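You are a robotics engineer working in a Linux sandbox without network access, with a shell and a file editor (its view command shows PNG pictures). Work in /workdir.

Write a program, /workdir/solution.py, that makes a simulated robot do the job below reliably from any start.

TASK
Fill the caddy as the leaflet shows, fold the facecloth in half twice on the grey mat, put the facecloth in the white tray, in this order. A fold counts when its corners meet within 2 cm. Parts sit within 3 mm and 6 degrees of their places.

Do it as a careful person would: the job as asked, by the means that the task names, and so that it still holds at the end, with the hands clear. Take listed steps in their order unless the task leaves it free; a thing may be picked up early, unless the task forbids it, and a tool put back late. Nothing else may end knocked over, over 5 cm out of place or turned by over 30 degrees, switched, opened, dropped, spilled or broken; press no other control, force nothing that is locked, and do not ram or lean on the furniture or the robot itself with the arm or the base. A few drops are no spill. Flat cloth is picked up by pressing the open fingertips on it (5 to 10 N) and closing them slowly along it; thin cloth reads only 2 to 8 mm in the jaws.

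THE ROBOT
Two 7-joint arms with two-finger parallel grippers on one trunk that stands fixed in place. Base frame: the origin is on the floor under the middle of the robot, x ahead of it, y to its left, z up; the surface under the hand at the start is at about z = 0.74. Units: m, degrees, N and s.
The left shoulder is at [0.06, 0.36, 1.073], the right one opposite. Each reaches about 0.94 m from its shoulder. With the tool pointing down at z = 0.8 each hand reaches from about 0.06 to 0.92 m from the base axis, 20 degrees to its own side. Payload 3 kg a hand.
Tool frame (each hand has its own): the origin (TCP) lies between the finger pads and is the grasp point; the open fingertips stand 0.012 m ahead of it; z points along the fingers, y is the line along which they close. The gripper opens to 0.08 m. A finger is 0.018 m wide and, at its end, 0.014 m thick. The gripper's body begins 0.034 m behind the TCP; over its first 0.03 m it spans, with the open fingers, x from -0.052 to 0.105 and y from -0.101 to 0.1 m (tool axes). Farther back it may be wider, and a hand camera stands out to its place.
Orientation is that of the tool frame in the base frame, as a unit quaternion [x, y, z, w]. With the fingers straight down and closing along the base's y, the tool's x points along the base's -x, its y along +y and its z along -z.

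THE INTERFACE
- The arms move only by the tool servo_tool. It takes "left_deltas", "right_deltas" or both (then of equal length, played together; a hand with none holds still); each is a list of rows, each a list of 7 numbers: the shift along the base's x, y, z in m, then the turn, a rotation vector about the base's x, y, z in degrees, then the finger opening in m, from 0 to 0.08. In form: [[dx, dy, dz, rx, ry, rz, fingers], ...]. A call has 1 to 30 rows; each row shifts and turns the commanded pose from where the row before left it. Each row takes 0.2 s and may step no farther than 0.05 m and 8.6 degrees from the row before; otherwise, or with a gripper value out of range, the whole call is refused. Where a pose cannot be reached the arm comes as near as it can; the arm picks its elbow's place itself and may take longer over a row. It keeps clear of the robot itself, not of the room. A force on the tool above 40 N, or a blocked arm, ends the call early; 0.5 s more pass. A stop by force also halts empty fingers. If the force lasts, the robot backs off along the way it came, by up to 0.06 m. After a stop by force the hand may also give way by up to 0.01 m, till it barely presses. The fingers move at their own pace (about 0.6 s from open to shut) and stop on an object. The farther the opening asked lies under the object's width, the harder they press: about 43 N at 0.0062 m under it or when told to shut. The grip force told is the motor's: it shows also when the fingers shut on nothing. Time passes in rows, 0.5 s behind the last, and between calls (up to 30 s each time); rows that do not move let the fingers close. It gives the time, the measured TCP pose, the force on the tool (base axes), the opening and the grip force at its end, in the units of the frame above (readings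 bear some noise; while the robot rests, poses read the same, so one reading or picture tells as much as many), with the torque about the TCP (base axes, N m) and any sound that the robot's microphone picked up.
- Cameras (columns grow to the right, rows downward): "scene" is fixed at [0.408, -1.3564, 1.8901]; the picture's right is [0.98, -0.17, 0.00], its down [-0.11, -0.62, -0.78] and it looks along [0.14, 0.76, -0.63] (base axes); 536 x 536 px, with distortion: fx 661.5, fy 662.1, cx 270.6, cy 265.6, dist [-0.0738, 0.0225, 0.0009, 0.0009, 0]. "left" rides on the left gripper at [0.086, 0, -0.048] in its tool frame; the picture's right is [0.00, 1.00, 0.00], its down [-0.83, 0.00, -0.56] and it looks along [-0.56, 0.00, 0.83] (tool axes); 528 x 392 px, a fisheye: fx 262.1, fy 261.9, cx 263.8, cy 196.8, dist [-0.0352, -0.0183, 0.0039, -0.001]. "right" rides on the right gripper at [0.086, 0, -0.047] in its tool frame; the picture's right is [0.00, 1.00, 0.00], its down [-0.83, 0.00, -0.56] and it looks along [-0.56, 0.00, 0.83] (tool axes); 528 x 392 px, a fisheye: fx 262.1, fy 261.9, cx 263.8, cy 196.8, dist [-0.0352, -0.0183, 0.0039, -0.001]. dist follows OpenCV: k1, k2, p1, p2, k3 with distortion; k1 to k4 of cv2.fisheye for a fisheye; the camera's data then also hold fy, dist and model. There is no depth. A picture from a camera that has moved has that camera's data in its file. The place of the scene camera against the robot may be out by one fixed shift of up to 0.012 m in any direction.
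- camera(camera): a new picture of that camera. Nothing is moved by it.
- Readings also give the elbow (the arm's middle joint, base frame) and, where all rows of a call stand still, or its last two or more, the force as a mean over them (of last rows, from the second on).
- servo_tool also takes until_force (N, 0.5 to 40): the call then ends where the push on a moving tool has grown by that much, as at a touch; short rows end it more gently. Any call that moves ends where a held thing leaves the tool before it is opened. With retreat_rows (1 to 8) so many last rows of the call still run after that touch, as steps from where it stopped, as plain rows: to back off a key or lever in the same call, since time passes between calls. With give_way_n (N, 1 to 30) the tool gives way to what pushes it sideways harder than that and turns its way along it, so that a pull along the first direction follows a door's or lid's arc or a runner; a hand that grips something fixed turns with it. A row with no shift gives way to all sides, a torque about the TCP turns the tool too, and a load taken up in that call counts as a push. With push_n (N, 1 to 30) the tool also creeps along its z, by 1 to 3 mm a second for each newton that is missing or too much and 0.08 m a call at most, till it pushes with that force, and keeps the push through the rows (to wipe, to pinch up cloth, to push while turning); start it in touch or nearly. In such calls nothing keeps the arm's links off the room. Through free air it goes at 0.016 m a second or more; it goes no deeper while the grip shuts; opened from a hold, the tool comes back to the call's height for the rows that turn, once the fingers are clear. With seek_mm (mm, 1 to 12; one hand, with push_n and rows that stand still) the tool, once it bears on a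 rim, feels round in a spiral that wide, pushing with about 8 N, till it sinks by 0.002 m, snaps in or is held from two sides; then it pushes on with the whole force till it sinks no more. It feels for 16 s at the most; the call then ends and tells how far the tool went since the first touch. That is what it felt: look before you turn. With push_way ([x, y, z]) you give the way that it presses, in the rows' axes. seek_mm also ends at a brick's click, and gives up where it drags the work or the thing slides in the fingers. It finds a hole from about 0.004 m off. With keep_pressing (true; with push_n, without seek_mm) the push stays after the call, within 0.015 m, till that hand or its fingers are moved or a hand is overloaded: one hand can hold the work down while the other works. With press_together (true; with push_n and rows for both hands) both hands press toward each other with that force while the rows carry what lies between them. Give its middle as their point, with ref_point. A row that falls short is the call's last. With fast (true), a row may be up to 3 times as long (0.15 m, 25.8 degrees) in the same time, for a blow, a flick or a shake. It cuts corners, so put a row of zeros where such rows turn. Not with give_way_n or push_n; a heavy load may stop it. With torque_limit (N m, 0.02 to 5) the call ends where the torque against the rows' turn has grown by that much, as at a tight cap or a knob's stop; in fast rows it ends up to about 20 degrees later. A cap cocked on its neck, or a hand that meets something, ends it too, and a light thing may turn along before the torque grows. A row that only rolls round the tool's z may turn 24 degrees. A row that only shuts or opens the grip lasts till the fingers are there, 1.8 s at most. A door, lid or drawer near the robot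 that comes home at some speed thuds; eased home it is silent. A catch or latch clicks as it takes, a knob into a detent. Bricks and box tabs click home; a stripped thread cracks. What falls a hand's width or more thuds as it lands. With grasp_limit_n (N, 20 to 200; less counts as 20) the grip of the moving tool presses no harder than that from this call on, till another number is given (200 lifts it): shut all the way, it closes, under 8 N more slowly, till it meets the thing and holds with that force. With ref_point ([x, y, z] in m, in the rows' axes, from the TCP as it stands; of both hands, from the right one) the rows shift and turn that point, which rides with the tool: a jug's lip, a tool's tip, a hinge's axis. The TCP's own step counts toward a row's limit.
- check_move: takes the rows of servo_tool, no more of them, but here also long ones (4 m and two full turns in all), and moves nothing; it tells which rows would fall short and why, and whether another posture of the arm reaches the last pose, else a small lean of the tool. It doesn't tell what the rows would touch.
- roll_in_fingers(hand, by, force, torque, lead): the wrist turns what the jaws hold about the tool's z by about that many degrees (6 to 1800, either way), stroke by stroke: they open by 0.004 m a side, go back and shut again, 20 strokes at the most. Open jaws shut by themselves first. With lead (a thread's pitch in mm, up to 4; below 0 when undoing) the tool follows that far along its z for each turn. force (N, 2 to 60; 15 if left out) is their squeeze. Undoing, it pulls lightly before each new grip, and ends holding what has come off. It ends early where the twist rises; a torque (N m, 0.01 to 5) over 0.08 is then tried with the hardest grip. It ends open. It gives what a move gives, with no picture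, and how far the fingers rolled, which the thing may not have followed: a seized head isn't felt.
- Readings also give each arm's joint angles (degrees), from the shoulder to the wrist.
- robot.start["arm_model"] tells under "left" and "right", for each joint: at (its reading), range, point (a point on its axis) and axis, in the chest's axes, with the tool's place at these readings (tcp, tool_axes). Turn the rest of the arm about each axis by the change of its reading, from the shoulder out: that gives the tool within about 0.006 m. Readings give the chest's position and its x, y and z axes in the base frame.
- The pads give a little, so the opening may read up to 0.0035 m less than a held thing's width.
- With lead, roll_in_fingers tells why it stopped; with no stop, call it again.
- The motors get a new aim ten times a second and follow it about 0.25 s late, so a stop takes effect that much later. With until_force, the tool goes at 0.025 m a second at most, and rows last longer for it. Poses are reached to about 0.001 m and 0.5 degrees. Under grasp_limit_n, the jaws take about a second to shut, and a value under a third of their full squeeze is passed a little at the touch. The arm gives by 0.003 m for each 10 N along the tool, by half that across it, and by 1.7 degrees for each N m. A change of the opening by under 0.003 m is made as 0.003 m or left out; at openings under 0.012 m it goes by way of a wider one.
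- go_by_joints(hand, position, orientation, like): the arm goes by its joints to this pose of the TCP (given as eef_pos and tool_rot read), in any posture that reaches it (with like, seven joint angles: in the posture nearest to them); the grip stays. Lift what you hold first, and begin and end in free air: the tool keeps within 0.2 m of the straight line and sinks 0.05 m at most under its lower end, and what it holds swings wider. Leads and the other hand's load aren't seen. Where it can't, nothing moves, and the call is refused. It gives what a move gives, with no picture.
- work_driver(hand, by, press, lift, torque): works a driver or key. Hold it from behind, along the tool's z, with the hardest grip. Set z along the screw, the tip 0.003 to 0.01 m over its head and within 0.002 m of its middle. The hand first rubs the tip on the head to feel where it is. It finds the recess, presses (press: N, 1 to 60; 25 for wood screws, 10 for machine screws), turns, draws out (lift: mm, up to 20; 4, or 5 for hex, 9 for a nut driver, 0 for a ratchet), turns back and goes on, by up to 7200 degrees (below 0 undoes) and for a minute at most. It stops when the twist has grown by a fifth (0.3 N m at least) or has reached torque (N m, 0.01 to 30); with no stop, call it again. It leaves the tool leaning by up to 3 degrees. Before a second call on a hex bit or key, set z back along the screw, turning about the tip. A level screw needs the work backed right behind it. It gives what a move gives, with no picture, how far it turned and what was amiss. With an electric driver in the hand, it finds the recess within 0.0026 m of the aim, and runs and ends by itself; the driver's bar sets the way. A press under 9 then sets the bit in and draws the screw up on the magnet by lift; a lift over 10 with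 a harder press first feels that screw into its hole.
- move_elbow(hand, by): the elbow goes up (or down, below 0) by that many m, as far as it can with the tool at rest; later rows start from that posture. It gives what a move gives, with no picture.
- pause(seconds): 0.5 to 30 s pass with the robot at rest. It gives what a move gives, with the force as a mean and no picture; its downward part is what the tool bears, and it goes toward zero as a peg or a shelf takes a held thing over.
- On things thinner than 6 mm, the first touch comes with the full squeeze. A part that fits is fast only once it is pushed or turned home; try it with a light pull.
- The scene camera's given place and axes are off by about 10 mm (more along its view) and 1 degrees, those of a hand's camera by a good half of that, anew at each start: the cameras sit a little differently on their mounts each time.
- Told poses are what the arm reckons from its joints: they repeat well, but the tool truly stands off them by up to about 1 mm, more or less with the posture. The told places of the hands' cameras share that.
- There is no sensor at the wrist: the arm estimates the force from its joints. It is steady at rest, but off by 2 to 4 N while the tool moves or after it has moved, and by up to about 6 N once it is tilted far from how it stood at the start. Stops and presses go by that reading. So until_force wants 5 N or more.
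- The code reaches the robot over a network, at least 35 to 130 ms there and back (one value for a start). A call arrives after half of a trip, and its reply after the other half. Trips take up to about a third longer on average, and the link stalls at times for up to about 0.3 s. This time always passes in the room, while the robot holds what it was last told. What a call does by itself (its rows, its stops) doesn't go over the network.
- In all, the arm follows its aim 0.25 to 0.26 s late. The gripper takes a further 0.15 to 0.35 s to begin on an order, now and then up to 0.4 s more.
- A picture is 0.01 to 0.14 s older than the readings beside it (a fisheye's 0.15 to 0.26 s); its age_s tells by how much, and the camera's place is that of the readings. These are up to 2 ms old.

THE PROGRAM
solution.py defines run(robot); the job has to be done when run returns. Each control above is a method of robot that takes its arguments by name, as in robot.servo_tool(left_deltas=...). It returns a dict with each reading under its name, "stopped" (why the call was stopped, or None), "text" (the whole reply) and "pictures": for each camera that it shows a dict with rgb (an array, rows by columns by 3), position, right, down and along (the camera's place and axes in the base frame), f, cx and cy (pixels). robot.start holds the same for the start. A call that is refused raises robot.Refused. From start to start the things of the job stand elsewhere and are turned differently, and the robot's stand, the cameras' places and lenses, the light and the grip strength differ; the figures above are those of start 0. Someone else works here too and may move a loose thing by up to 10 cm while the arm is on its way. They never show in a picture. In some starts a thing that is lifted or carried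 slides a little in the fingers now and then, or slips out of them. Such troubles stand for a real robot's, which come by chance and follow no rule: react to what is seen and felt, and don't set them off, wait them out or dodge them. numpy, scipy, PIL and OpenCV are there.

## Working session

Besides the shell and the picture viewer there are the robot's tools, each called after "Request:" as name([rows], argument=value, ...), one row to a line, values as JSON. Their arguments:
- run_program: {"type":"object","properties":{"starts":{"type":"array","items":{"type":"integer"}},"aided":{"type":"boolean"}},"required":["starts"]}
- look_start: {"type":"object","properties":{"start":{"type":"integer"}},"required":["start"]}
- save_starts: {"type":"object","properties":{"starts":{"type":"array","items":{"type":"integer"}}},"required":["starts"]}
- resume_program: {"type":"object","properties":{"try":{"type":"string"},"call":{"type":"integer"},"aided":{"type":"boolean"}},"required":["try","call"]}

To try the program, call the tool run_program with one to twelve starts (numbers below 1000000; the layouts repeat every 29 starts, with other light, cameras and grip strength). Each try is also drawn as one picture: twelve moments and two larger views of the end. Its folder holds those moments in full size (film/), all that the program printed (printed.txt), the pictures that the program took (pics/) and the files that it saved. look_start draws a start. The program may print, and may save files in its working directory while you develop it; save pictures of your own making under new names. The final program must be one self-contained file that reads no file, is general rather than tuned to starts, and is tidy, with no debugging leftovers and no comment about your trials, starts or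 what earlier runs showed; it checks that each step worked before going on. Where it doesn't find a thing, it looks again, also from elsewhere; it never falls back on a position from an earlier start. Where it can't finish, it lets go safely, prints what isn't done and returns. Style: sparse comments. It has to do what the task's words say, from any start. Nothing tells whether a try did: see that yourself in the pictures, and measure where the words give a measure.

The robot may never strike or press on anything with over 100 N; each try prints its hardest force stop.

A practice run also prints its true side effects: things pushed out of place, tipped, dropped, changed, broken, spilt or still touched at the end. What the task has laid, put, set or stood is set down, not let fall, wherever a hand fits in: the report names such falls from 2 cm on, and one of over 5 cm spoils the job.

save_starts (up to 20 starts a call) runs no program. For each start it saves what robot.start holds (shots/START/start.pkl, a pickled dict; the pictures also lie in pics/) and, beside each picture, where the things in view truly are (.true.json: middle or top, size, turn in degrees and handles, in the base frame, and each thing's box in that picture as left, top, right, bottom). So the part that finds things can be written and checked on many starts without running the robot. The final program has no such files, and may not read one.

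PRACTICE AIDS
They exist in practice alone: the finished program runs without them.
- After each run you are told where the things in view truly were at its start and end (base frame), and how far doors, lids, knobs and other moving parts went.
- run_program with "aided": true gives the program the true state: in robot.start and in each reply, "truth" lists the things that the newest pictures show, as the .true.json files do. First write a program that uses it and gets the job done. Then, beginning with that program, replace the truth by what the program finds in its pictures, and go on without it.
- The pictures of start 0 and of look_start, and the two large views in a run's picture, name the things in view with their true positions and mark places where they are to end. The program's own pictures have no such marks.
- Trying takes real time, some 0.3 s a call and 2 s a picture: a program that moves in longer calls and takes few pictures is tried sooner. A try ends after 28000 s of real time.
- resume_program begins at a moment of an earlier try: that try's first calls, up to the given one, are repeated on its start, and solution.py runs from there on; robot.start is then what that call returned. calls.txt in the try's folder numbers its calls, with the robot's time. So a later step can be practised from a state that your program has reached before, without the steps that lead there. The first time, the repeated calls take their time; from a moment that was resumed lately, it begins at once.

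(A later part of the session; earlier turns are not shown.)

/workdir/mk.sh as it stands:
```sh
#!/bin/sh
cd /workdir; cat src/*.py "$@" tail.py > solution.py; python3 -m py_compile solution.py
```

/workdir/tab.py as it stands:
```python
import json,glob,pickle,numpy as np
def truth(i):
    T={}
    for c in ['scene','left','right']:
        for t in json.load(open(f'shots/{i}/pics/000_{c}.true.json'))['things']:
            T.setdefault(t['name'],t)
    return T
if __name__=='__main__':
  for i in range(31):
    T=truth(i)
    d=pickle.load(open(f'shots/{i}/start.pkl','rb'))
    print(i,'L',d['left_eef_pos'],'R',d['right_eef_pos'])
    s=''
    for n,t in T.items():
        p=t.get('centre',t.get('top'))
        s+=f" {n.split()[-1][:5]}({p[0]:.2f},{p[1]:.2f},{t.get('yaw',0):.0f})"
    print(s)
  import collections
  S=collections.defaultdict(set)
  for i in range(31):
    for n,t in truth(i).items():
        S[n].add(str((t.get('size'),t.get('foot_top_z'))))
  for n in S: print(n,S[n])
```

```bash
cd /workdir; ls; wc -l src/*; cat final.py; cat mkx2.py
```

```text
__pycache__
ba.py
ba2.py
cam.py
cand_111.py
col.py
corr0L.npy
crop.py
d3.py
dev.py
e1.py
e2.py
e3.py
e5.py
ed.py
final.py
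final_solution.py
fl.py
fl2.py
fl3.py
good_093.py
good_099.py
last.sh
mg.py
mk.sh
mkx.py
mkx2.py
mont.py
pics
r1.py
r2.py
runs
sc.py
sd.py
shots
show.py
showm.py
sideview.py
sm.py
sol_keep.py
solution.py
sp.py
src
src_old1
src_old2
src_old3
src_old4
src_old5
src_old6
src_old7
src_old8
start0
sv.py
sv2.py
sv3.py
t.py
t1.py
t10.py
t100.py
t101.py
t102.py
t103.py
t11.py
t12.py
t13.py
t14.py
t15.py
t16.py
t17.py
t18.py
t19.py
t2.py
t20.py
t21.py
t22.py
t23.py
t24.py
t3.py
t30.py
t31.py
t32.py
t33.py
t34.py
t35.py
t36.py
t37.py
t4.py
t40.py
t41.py
t42.py
t43.py
t44.py
t45.py
t46.py
t47.py
t48.py
t49.py
t5.py
t6.py
t7.py
t8.py
t9.py
t96.py
t98.py
t99.py
tab.py
tail.py
tr.py
trace.py
tt.sh
tv.py
tv2.py
un.py
v
vw.py
wh.py
x1.py
x10.py
x2.py
x3.py
x4.py
x5.py
x6.py
x7.py
x8.py
x9.py
xb2.py
xbase.py
xc.py
xcloth.py
xkey.py
xo.py
xr.py
xs.py
xs0.py
  149 src/10_shapes.py
  226 src/20_vision.py
  114 src/25_search.py
  129 src/30_arms.py
  109 src/40_plan.py
  199 src/45_bench.py
  263 src/50_caddy.py
   63 src/55_outline.py
  293 src/60_cloth.py
   19 src/90_run.py
 1564 total
import glob,re,subprocess
out=[]
for f in sorted(glob.glob('src/*.py')):
    for l in open(f):
        s=l.strip()
        if re.match(r"(if patch: )?(trace|truth_cloth|peek)\(",s) or s.startswith(('V = dict','if self.folds >= V','if V.get(')): continue
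        out.append(l.replace("V.get('n', 12)","12"))
src=''.join(out)
V=eval(re.search(r'^V = (.*)',open('src/60_cloth.py').read(),re.M).group(1))
src=re.sub(r"V\['(\w+)'\]",lambda m:repr(V[m.group(1)]),src)
src=src.replace("except Trouble as trouble:\n                self.recover","except Trouble:\n                self.recover").replace("except Trouble as trouble:\n                bench.let_go","except Trouble:\n                bench.let_go")
assert not re.search(r"\b(trace|truth|peek|V)\b",src), re.findall(r".*\b(?:trace|truth|peek|V)\b.*",src)
open('solution.py','w').write(src); open('final_solution.py','w').write(src)
compile(src,'s','exec')
for i,l in enumerate(src.split('\n')):
    if len(l)>120: print('long',i+1,len(l),l.strip()[:60])
print(len(src.split('\n')),'lines')
# usage: mk({start: overrides}) ; the start is recognised by the order of tray place and a hash-free key (scene picture mean)
import os,pickle,numpy as np
from tab import truth as truth0
HOOK='''

def truth_cloth(tag):
    t=[t for t in _LOG[-1]['truth'] or [] if t['name']=='facecloth']
    if not t: return
    t=t[0]; c=np.array(t['own_corners'])[:,:2]
    trace('##',tag,np.round(c*1000).astype(int).tolist(),'top',t['top_z'],t['lies_open'])
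def where(F,tag):
    t=[t for t in _LOG[-1]['truth'] or [] if t['name']=='facecloth']
    if t: trace('@@',tag,np.round(np.array(t[0]['own_corners'])*1000).astype(int).tolist(),np.round(F.arms.pose('right')[0]*1000,1).tolist(),round(F.arms.opening('right')*1000,1))
def snap(F):
    if V.get('snap'): F.arms.robot.r.camera(camera='scene')
def peek(F,hand,tag,yaw,look=False):
    if look: F.arms.look(hand)
    t=[t for t in _LOG[-1]['truth'] or [] if t['name']=='facecloth']
    if not t: return
    t=t[0]; c=np.array(t['own_corners']); p,q=F.arms.pose(hand)
    trace('%%',tag,F.folds,np.round(spin(-yaw).apply(c-p)*1000).astype(int).tolist(),round(F.arms.opening(hand)*1000,1),F.arms.state[hand+'_grip_force'],F.arms.state[hand+'_contact_force'][2],len(_LOG)-1)
'''
def mk(variants, full=False, base=dict(sy=-0.02), extra=''):
    """variants: {layout: [dicts]} or list; picked by the try's folder name if it can be seen"""
    src=HOOK+'''
TAB=%r
_run0=run
def run(robot):
    V.update(%r)
    t=[t for t in robot.start.get('truth') or [] if t['name']=='tray']
    v=min(TAB.items(),key=lambda kv:np.hypot(*np.subtract(kv[0],t[0]['top'][:2])))[1] if t and TAB else {}
    V.update(v); trace('VAR',str(v).replace(' ','').replace("'",''))
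    if not %r: Filler.fill=lambda s: None
    _run0(robot)
'''%({tuple(truth0(s%29)['tray']['top'][:2]):v for s,v in variants.items()},base,full)+extra
    open('xc.py','w').write(src); os.system('./mk.sh xc.py')
```

```bash
cd /workdir; cat src/45_bench.py src/50_caddy.py
```

```text
CRUISE = 0.885
PLY = 0.005


class Bench:
    """What stands on the table, and how it is found."""

    def __init__(self, arms):
        self.arms = arms
        self.things = {name: Thing(name) for name in SHAPES}
        self.caddy, self.mat, self.tray = (self.things[name] for name in ('caddy', 'mat', 'tray'))
        self.found, self.seated = set(), []

    def others(self, *names):
        return [self.things[name] for name in self.things if name in self.found - {'mat', *names}]

    def back_edge(self):
        """How far ahead the table is known to be free of the leaflet."""
        return max(self.caddy.points()[:, 0].max(), self.mat.p[0] + 0.17) + 0.015

    def park(self, hand):
        arms = self.arms
        p, aside = arms.aim[hand][0], np.array([0.63, 0.5 * SIDE[hand], 1.0])
        if np.linalg.norm(p - aside) > 0.01:
            arms.move({hand: [(at(p, max(p[2], 0.93)), None, None), (aside, attitude(), 0.08)]})
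        if arms.is_twisted(hand):
            arms.untwist(hand, aside, attitude())

    def let_go(self):
        """Lower whatever the hands still hold till it rests, and draw the open fingers back."""
        arms = self.arms
        hands = [hand for hand in HANDS if arms.asked[hand] == 0]
        if hands:
            arms.move({hand: [(at(arms.aim[hand][0], TABLE + 0.025), None, None)] for hand in hands},
                      step=0.004, until_force=7)
            arms.move({hand: [(None, None, arms.opening(hand) + 0.02)] for hand in hands}, rest=4)
            arms.move({hand: [(arms.aim[hand][0] - arms.aim[hand][1].apply(0.06 * UP), None, None)] for hand in hands},
                      step=0.012)

    def view_from(self, hand, p, yaw=0, opening=0.08):
        """A picture from a pose, or from as near to it as the arm reaches."""
        p, q, now = np.array(p, float), attitude(yaw), self.arms.aim[hand][0]
        p[0] = min(p[0], self.back_edge() - 0.04) if 'caddy' in self.found else p[0]
        p -= unit(at(p - shoulder(hand), 0)) * max(0, 0.005 - spare_reach(hand, p, q))
        self.arms.move({hand: [(at(now, max(now[2], CRUISE)), None, None), (at(p, max(p[2], CRUISE)), q, opening),
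                               (p, None, None)]}, rest=1)
        return self.arms.look(hand)

    def views_round(self, hand, centre, height, opening=0.08):
        return [self.view_from(hand, at(centre[:2] - heading(yaw) * 0.3 * (height - 0.8), height), yaw, opening)
                for yaw in (60, 0, -60)]

    def locate(self, thing, views, centre, reach, least=0.55):
        """Look for a thing that stands near a point; gives whether it was found."""
        others, step = self.others(thing.name), 0.006 if thing.radius < 0.1 else 0.012
        places = grid(np.subtract(centre[:2], reach), np.add(centre[:2], reach), step)
        places[:, 2] = TABLE + PLY * (thing.radius < 0.1) * self.over_cloth(places)
        places = places[(gap(places + 0.004 * UP, others) > 0.006) & self.over_table(places)]
        result = standing(thing, views, places, step, others)
        if result.support > least:
            thing.take_pose(result)
            self.found.add(thing.name)
        return result.support > least

    def over_table(self, places):
        x, y, _ = (places - self.mat.p).T
        return (x > -0.185) & (x < 0.3) & (abs(y - 0.01) < 0.68)

    def over_cloth(self, places):
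        return (abs(places - self.mat.p)[..., :2] < 0.135).all(-1)

    def survey(self):
        """Find everything, from other places too if the first pictures lack the mat, the tray or the caddy."""
        for look, wanted in ((self.survey_right, {'mat', 'tray'}), (self.survey_left, {'caddy'})):
            for offset in np.array([(0, 0, 0), (0.03, -0.08, 0.03), (-0.03, 0.08, -0.03)]):
                if not wanted <= self.found:
                    look(offset)
            if not wanted <= self.found:
                raise Trouble(f'the {min(wanted - self.found)} was not found')
            self.park('right')

    def survey_right(self, offset):
        views = [self.view_from('right', p + offset, yaw) for p, yaw in
                 (((0.6, -0.22, 1.02), 0), ((0.68, -0.33, 0.98), 65), ((0.62, -0.02, 1.0), -55))]
        places = grid((0.6, -0.32), (0.86, 0.2), 0.014)
        search(self.mat, views, places, 0.014, [0])
        views += [self.view_from('right', at(self.mat.p + by, 0.91), yaw) for by, yaw in
                  (((-0.06, -0.1, 0), -25), ((-0.03, -0.16, 0), 60))]
        calibrate(self.arms.eyes['right'], views, self.mat, places, [0], [0])
        if self.mat.support > 0.3:
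            self.found.add('mat')
            self.locate(self.tray, views, self.mat.p + (0.08, -0.4, 0), 0.18, 0.4)
            self.locate(self.things['lid'], views, self.mat.p + (0, -0.3, 0), (0.22, 0.38))

    def survey_left(self, offset):
        views = [self.view_from('left', p + offset, yaw) for p, yaw in
                 (((0.68, 0.5, 1.0), -65), ((0.58, 0.34, 1.02), 0), ((0.68, 0.24, 1.0), 65))]
        places = grid((0.58, 0.0), (0.95, 0.62), 0.014)
        search(self.caddy, views, places, 0.014)
        views += [self.view_from('left', at(self.caddy.p + (-0.03, -0.01 * side, 0), 0.89), 65 * side)
                  for side in (1, 0, -1)]
        calibrate(self.arms.eyes['left'], views, self.caddy, places, None, [0, 180])
        if self.caddy.support > 0.6:
            self.found.add('caddy')
            for name in ('bottle', 'block', 'bowl', 'dropper', 'brush', 'tub', 'jar'):
                self.locate(self.things[name], views[:3], self.mat.p + (0, 0.35, 0), (0.22, 0.36))

    def track_caddy(self, views):
        """Fit the caddy where it was, or else search round there; what is in it goes along."""
        caddy, others = self.caddy.copy(), self.others('caddy')
        if fit(caddy, views, ON_TABLE, (6, 3, 2), others) < 0.5:
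            places = grid(self.caddy.p - 0.13, self.caddy.p + 0.13, 0.012)
            yaws = self.caddy.yaw + np.arange(-45, 46, 15)
            caddy = standing(caddy, views, places, 0.012, self.others('caddy', *self.seated), yaws)
        if caddy.support < 0.5:
            return False
        self.caddy.take_pose(caddy)
        for name in self.seated:
            self.things[name].take_pose(seat_of(name, caddy))
        return True

    def track_tray(self, views):
        """Fit the tray where it was, or else search round there, leaving aside what the cloth hides."""
        for view in views:
            view.known_clear = view.clear * (cv2.dilate(view.share['cloth'], np.ones((7, 7))) < 0.5)
        tray = self.tray.copy()
        if fit(tray, views, ON_TABLE, (8, 5, 3, 2)) > 0.5:
            self.tray.take_pose(tray)
        else:
            self.locate(self.tray, views, self.tray.p, 0.13, 0.4)

    def is_there(self, thing, view):
        """Fit a standing thing near where it is thought to be; gives whether it is there."""
        fits = [thing.copy(), thing.copy()]
        for guess, reaches in zip(fits, ((3, 3, 2), (10, 5, 3, 2))):
            fit(guess, [view], ON_TABLE, reaches, self.others(thing.name))
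        guess = max(fits, key=lambda result: result.support)
        trace('there', thing.name, fits[0].support, fits[1].support, (guess.p - thing.p) * 1000)
        if guess.support < 0.45 or likeness(guess, [view], guess.p[None], guess.q)[0] < 0.2:
            return False
        thing.take_pose(guess)
        return True

    def is_seated(self, thing, views):
        """Whether the pictures show a thing upright and all the way down in its place in the caddy."""
        seat, others = seat_of(thing.name, self.caddy), self.others(thing.name)
        fits = [Thing(thing.name, seat.p + rise * UP, seat.q, seat.sunk - rise) for rise in (0, seat.sunk)]
        for guess in fits:
            fit(guess, views, (0.002, 0.002, 0.003, 4, 6, 3), (4, 3, 2), others, axes=seat.q)
        seen = max(fits, key=lambda guess: guess.support + 0.05 * (guess is fits[0]))
        off = np.linalg.norm(seen.middle - seat.middle)
        trace('seen', thing.name, seen.support, fits[1].support, off * 1000, seen.tilt)
        if seen.support < 0.55 or off > 0.004 or seen.tilt > (10 if thing.name == 'brush' else 4.5):
            return False
        thing.take_pose(seat)
        self.found.add(thing.name)
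        return True

    def neighbours_moved(self, view, target):
        """Find anew the loose things near the target that are plainly no longer where they were."""
        moved = False
        for thing in self.others(target.name, 'caddy', 'tray', *self.seated):
            was = thing.p
            if np.linalg.norm(was - target.p) < 0.2 and thing.tilt < 1 and view.shows(thing, self.others(thing.name)):
                if likeness(thing, [view], was[None], thing.q)[0] < 0.1 and self.locate(thing, [view], was, 0.12, 0.7):
                    trace('neighbour', thing.name, (thing.p - was) * 1000)
                    moved |= np.linalg.norm(thing.p - was) > 0.008
        return moved

    def find(self, hand, thing):
        """Look from several sides for a thing, however it stands or lies, first near where it last was."""
        self.found.discard(thing.name)
        known = thing.p[0] > 0.3
        centre = thing.middle if known else self.mat.p + (-0.035, 0.3 * SIDE[hand], 0)
        for reach, height in ((0.13, 0.9), (0.3, 1.0)) if known else ((0.38, 1.0),):
            views = self.views_round(hand, centre, height)
            if hand == 'left' and self.track_caddy(views) and thing.sunk and self.is_seated(thing, views):
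                return
            if self.locate(thing, views, centre, reach, 0.75):
                return
            others = self.others(thing.name)
            on_table, seat = Thing(thing.name), seat_of(thing.name, self.caddy)
            self.locate(on_table, views, centre, reach)
            self.found.discard(thing.name)
            on_caddy = standing(thing, views, self.caddy.world(grid((-0.115, -0.065), (0.12, 0.07), 0.006, 0.024)),
                                0.006, others)
            guesses = [Thing(thing.name, seat.p + share * seat.sunk * UP, seat.q) for share in (0.5, 1)]
            anyhow = fallen(thing, views, centre, reach, self.over_table, others, guesses)
            thing.take_pose(max(on_table, on_caddy, anyhow, key=lambda found: found.support - 0.06 * (found is anyhow)))
            trace('find', thing.name, on_table.support, on_caddy.support, anyhow.support, anyhow.middle * 1000, anyhow.tilt)
            if thing.support > 0.55:
                if thing.name == 'block' and thing.tilt > 90:
                    thing.place(thing.middle, thing.q * Rot.from_euler('x', np.pi))
                self.found.add(thing.name)
                return
        thing.take_pose(Thing(thing.name))
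        raise Trouble(f'the {thing.name} was not found')


ORDER = ('bottle', 'jar', 'tub', 'block', 'lid', 'brush', 'dropper', 'bowl')
# Where round the aim a part is tried, should it meet the rim of its pocket.
PROBES = [np.zeros(2), *0.001 * heading([60, 180, 300]).T, *0.0015 * heading([0, 90, 180, 270]).T]


class Grasp:
    """A thing in the fingers of a hand."""

    def __init__(self, bench, hand, thing, grip, planned):
        self.bench, self.arms, self.hand, self.thing, self.width = bench, bench.arms, hand, thing, grip[1]
        self.arms.go(hand, opening=0, rest=4, grasp_limit_n=20 if thing.name == 'block' else 40)
        self.arms.go(hand, rest=3)
        self.opening = self.arms.opening(hand)
        p, q = self.arms.pose(hand)
        closing = q.apply([0, 1, 0])
        thing.p = thing.p + closing * ((p - planned) @ closing)
        self.note()

    def note(self):
        p, q = self.arms.pose(self.hand)
        self.offset, self.turn = q.inv().apply(self.thing.p - p), q.inv() * self.thing.q

    def holds(self):
        opening = self.arms.opening(self.hand)
        return max(self.width - 0.012, self.opening - 0.004, 0.006) < opening < self.width + 0.005

    def move(self, waypoints, **options):
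        """Move the hand; raises if the thing is lost. Gives why the move ended early, or None."""
        why = self.arms.move({self.hand: waypoints}, **options)
        p, q = self.arms.pose(self.hand)
        self.thing.p, self.thing.q = p + q.apply(self.offset), q * self.turn
        if not self.holds():
            raise Trouble(f'the {self.thing.name} slipped out')
        return why

    def measure(self, view):
        """See how far to one side of the pads the thing sits."""
        guess, axes = self.thing.copy(), spin(yaw_of(self.hand, view.tool[1]))
        fit(guess, [view], (0.001, 0, 0, 0, 0, 0), (3, 2), self.bench.others(guess.name), axes=axes)
        trace('measure', guess.name, guess.support, (guess.p - self.thing.p) * 1000)
        if guess.support > 0.6:
            self.thing.take_pose(guess)
            self.note()

    def clear_height(self, p, q):
        """The lowest height at which the hand and its load pass over everything on the way to a pose."""
        (p0, q0), others = self.arms.aim[self.hand], self.bench.others(self.thing.name)
        edges = [self.turn.apply(self.thing.exposed(piece)) + self.offset for piece in self.thing.pieces]
        load = np.vstack([hand_points(self.width), *edges])
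        count, way = turning(self.hand, q0, q, 16)
        swept = np.vstack([turn.apply(load) + at(p0 + (p - p0) * k / count, 0) for k, turn in enumerate(way)])
        height = max(p0[2] + 0.015, p[2], TABLE + 0.025 - swept[:, 2].min())
        while gap(swept + height * UP, others).min() < 0.02 and height < 0.96:
            height += 0.01
        return height

    def carry(self, foot, q):
        """Bring the thing's foot to a point, with the hand at an attitude."""
        p, now = foot - q.apply(self.offset), self.arms.aim[self.hand][0]
        height = self.clear_height(p, q)
        trace('carry', self.thing.name, (height - p[2] + foot[2]) * 1000)
        why = self.move([(at(now, height), None, None), (at(p, height), q, None)], step=0.025)
        why = why or self.move([(p, None, None)], step=0.015, rest=2)
        if why:
            raise Trouble(why)

    def line_up(self, foot, yaw):
        thing, (aim, q), p = self.thing, self.arms.aim[self.hand], self.arms.pose(self.hand)[0]
        turn = spin(wrap(yaw - thing.yaw, thing.period) if thing.period else 0)
        self.move([(foot + turn.apply(p - thing.p) + 0.7 * (aim - p), turn * q, None)], step=0.005, rest=1)

    def lower(self, by):
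        """Go down till the thing bears on something; gives whether it does."""
        down = self.arms.aim[self.hand][0] - by * UP
        return bool(self.move([(down, None, None)], step=0.002, rest=1, until_force=7))

    def let_go(self):
        self.arms.go(self.hand, opening=self.width + 0.009, rest=4)
        self.arms.shift(self.hand, 0.055 * UP, step=0.012, rest=1)

    def set_down(self, goal, q):
        self.carry(goal.p + 0.02 * UP, q)
        self.lower(0.035)
        self.let_go()
        self.thing.p, self.thing.q = at(self.thing.p, goal.p[2]), spin(self.thing.yaw)


class Filler:
    """Puts the parts into the caddy."""

    def __init__(self, bench):
        self.bench, self.arms, self.grasp = bench, bench.arms, None
        self.failed = []  # poses from which a thing could not be stood up

    def approach(self, hand, pose, grip, height):
        now = self.arms.aim[hand][0]
        self.arms.travel({hand: [(at(now, max(now[2], CRUISE)), None, None),
                                 (at(pose.p, CRUISE), pose.q, grip[1] + 0.024)]})
        self.arms.travel({hand: [(at(pose.p, height), None, None)]}, step=0.02, rest=2)

    def close(self, hand, thing, grip, p):
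        self.grasp = Grasp(self.bench, hand, thing, grip, p)
        if not self.grasp.holds():
            raise Trouble(f'the {thing.name} was missed')

    def take(self, hand, thing, goal):
        """Grip a standing thing; gives the hand's attitude for standing it at the goal."""
        arms, bench = self.arms, self.bench
        grip, pose, put, _ = plan_transfer(hand, thing, [goal], bench.others(thing.name), bench.back_edge())
        trace('plan', thing.name, grip, pose.room, put.room)
        planned, hover = thing.copy(), thing.p[2] + thing.height + 0.028
        self.approach(hand, pose, grip, hover)
        view = arms.look(hand)
        if not bench.is_there(thing, view) or np.linalg.norm(thing.p - planned.p) > 0.012:
            raise Trouble(f'the {thing.name} has moved')
        if bench.neighbours_moved(view, thing):
            return self.take(hand, thing, goal)
        turn = spin(wrap(thing.yaw - planned.yaw, thing.period) if thing.period else 0)
        p = thing.p + turn.apply(pose.p - planned.p)
        arms.travel({hand: [(at(p, hover), turn * pose.q, None)]})
        arms.travel({hand: [(p, None, None)]}, step=0.005, rest=1, until_force=9)
        self.close(hand, thing, grip, p)
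        return put.q

    def free_spots(self, hand, thing, tilt=0):
        """The thing as it would rest, at a tilt, at the roomiest places on the table."""
        bench = self.bench
        places = grid(bench.mat.p[:2] - (0.13, 0.44), (0.8, bench.mat.p[1] + 0.53), 0.04)
        places[:, 2] += PLY * bench.over_cloth(places)
        room = gap(places + 0.01 * UP, bench.others(thing.name)).clip(None, 0.14)
        on_hem = ~bench.over_cloth(places) & (abs(places - bench.mat.p)[:, :2] < 0.22).all(1)
        merit = room - 0.1 * np.linalg.norm(places - thing.p, axis=1) - on_hem - (places[:, 1] * SIDE[hand] < -0.05)
        merit -= 0.06 * bench.over_cloth(places)
        lean = Rot.from_euler('x', tilt, degrees=True)
        rise = -lean.apply(thing.corners)[:, 2].min() if tilt else 0
        return [Thing(thing.name, p + rise * UP, spin(yaw) * lean) for p in places[np.argsort(-merit)[:9:3]]
                for yaw in (range(0, 360, 60) if tilt else (0, 45) if thing.period else (0,))]

    def stand_up(self, hand, thing):
        """Pick up a thing that leans, lies or rests on another; stand it on the table, or else lay it there."""
        bench = self.bench
        for tilt in (0, 55 if thing.name == 'lid' else 90):
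            grip, pose, put, goal = plan_transfer(hand, thing, self.free_spots(hand, thing, tilt),
                                                  bench.others(thing.name), bench.back_edge(), self.failed)
            trace('stand_up', thing.name, thing.middle * 1000, thing.tilt, tilt, grip, pose.room, put.room, pose.merit, put.merit, goal.p * 1000, pose.q.apply(UP), put.q.apply(UP))
            if min(pose.room, put.room) > -0.003 and min(pose.merit, put.merit) > -0.2:
                break
        else:
            raise Trouble(f'there is no room to take the {thing.name}')
        self.failed.append(pose)
        self.approach(hand, pose, grip, pose.p[2] + 0.04)
        self.arms.go(hand, pose.p, step=0.004, rest=1, until_force=7)
        self.close(hand, thing, grip, pose.p)
        self.grasp.set_down(goal, put.q)
        self.failed.clear()
        bench.found.discard(thing.name)

    def seat(self, thing, q):
        """Bring the held thing into its place in the caddy and let go."""
        bench, grasp = self.bench, self.grasp
        aimed = seat_of(thing.name, bench.caddy)
        depth = aimed.sunk
        grasp.carry(aimed.p + (depth + 0.018) * UP, q)
        view = self.arms.look('left')
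        grasp.measure(view)
        if not bench.track_caddy([view]) or np.linalg.norm(seat_of(thing.name, bench.caddy).p - aimed.p) > 0.008:
            raise Trouble('the caddy has moved')
        goal = seat_of(thing.name, bench.caddy)
        for attempt, offset in enumerate(PROBES):
            grasp.line_up(goal.p + (*offset, depth + (0.004 if attempt else 0.012)), goal.yaw)
            grasp.lower(thing.p[2] - goal.p[2] + 0.003)
            trace('down', thing.name, attempt, (thing.p - goal.p) * 1000, wrap(thing.yaw - goal.yaw, 90))
            if 0.002 < thing.p[2] - goal.p[2] < depth + 0.002 and grasp.width > 0.02 and attempt % 4 == 0:
                grasp.move([(None, None, None)], rest=1, push_n=8, seek_mm=4, push_way=[0, 0, -1])
                trace('seek', thing.name, (thing.p - goal.p) * 1000)
            rise = thing.p[2] - goal.p[2]
            if rise < 0.002:
                if thing.name == 'jar':
                    self.draw_near()
                grasp.let_go()
                return
            if rise > depth + 0.003 or (attempt and rise < depth - 0.003):
                break
            grasp.move([(self.arms.aim['left'][0] + (depth + 0.004 - rise) * UP, None, None)], step=0.004)
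        raise Trouble(f'the {thing.name} does not go into its place')

    def draw_near(self):
        """Slide the caddy closer by the seated jar, if the brush's pocket is out of an upright hand's reach."""
        bench = self.bench
        short = -spare_reach('left', seat_of('brush', bench.caddy).p + 0.026 * UP, attitude())
        if short > 0.005:
            room = gap(np.vstack([thing.points() for thing in bench.others('caddy', 'jar', *bench.seated)]),
                       [bench.caddy]).min()
            by = np.array([-min(short + 0.012, room - 0.004, 0.04), 0, 0]).clip(None, 0)
            trace('pull', short, room, by * 1000)
            self.grasp.move([(self.arms.aim['left'][0] + by, None, None)], step=0.004, rest=1)
            bench.caddy.p = bench.caddy.p + by

    def recover(self, hand, thing):
        """After trouble: stand a held thing on the table, get clear, and take nothing about it for granted."""
        grasp, bench = self.grasp, self.bench
        if grasp and grasp.holds():
            try:
                grasp.move([(self.arms.aim[hand][0] + 0.03 * UP, None, None)], step=0.01, rest=1)
                if hand == 'left':
                    bench.track_caddy([self.arms.look(hand)])
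                upright = Rot.from_rotvec(np.cross(thing.q.apply(UP), UP)) * self.arms.aim[hand][1]
                grasp.set_down(self.free_spots(hand, thing)[0], upright)
            except Trouble:
                self.arms.go(hand, at(self.arms.aim[hand][0], TABLE + 0.02), step=0.004, until_force=7)
        if self.arms.asked[hand] == 0:
            self.arms.go(hand, opening=grasp.width + 0.009, rest=4)
        bench.found.discard(thing.name)

    def work(self, hand, thing, done, step):
        """Repeat a step on a thing until it is done, finding the thing and standing it up as needed."""
        for _ in range(24):
            known = thing.name in self.bench.found
            if known and done(thing):
                return
            self.grasp = None
            if self.arms.is_twisted(hand):
                self.bench.park(hand)
            try:
                if not known:
                    self.bench.find(hand, thing)
                elif thing.tilt > 1 or thing.p[2] > TABLE + PLY + 0.001:
                    self.stand_up(hand, thing)
                else:
                    step(thing)
            except Trouble as trouble:
                trace('TROUBLE', trouble)
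                self.recover(hand, thing)
        raise Trouble(f'the {thing.name} could not be put in its place')

    def put_in(self, thing):
        bench = self.bench
        self.seat(thing, self.take('left', thing, seat_of(thing.name, bench.caddy)))
        views = [self.arms.look('left')]
        thing.take_pose(seat_of(thing.name, bench.caddy))
        if not (bench.track_caddy(views) and bench.is_seated(thing, views)):
            raise Trouble(f'the {thing.name} is not seen in its place')

    def pass_on(self, thing):
        """Set a thing down on the cloth, where both hands reach."""
        x, y, _ = self.bench.mat.p
        goal = Thing(thing.name, (x - 0.05, np.clip(0, y - 0.06, y + 0.07), TABLE + PLY))
        q = self.take('right', thing, goal)
        self.grasp.set_down(goal, q)

    def fill(self):
        bench = self.bench
        for name in ORDER:
            thing = bench.things[name]
            if name == 'lid':
                bench.park('left')
                self.work('right', thing, lambda lid: spare_reach('left', lid.p + 0.03 * UP, attitude()) > 0,
                          self.pass_on)
                bench.park('right')
            self.work('left', thing, lambda part: part.sunk > 0, self.put_in)
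            bench.seated.append(name)
```

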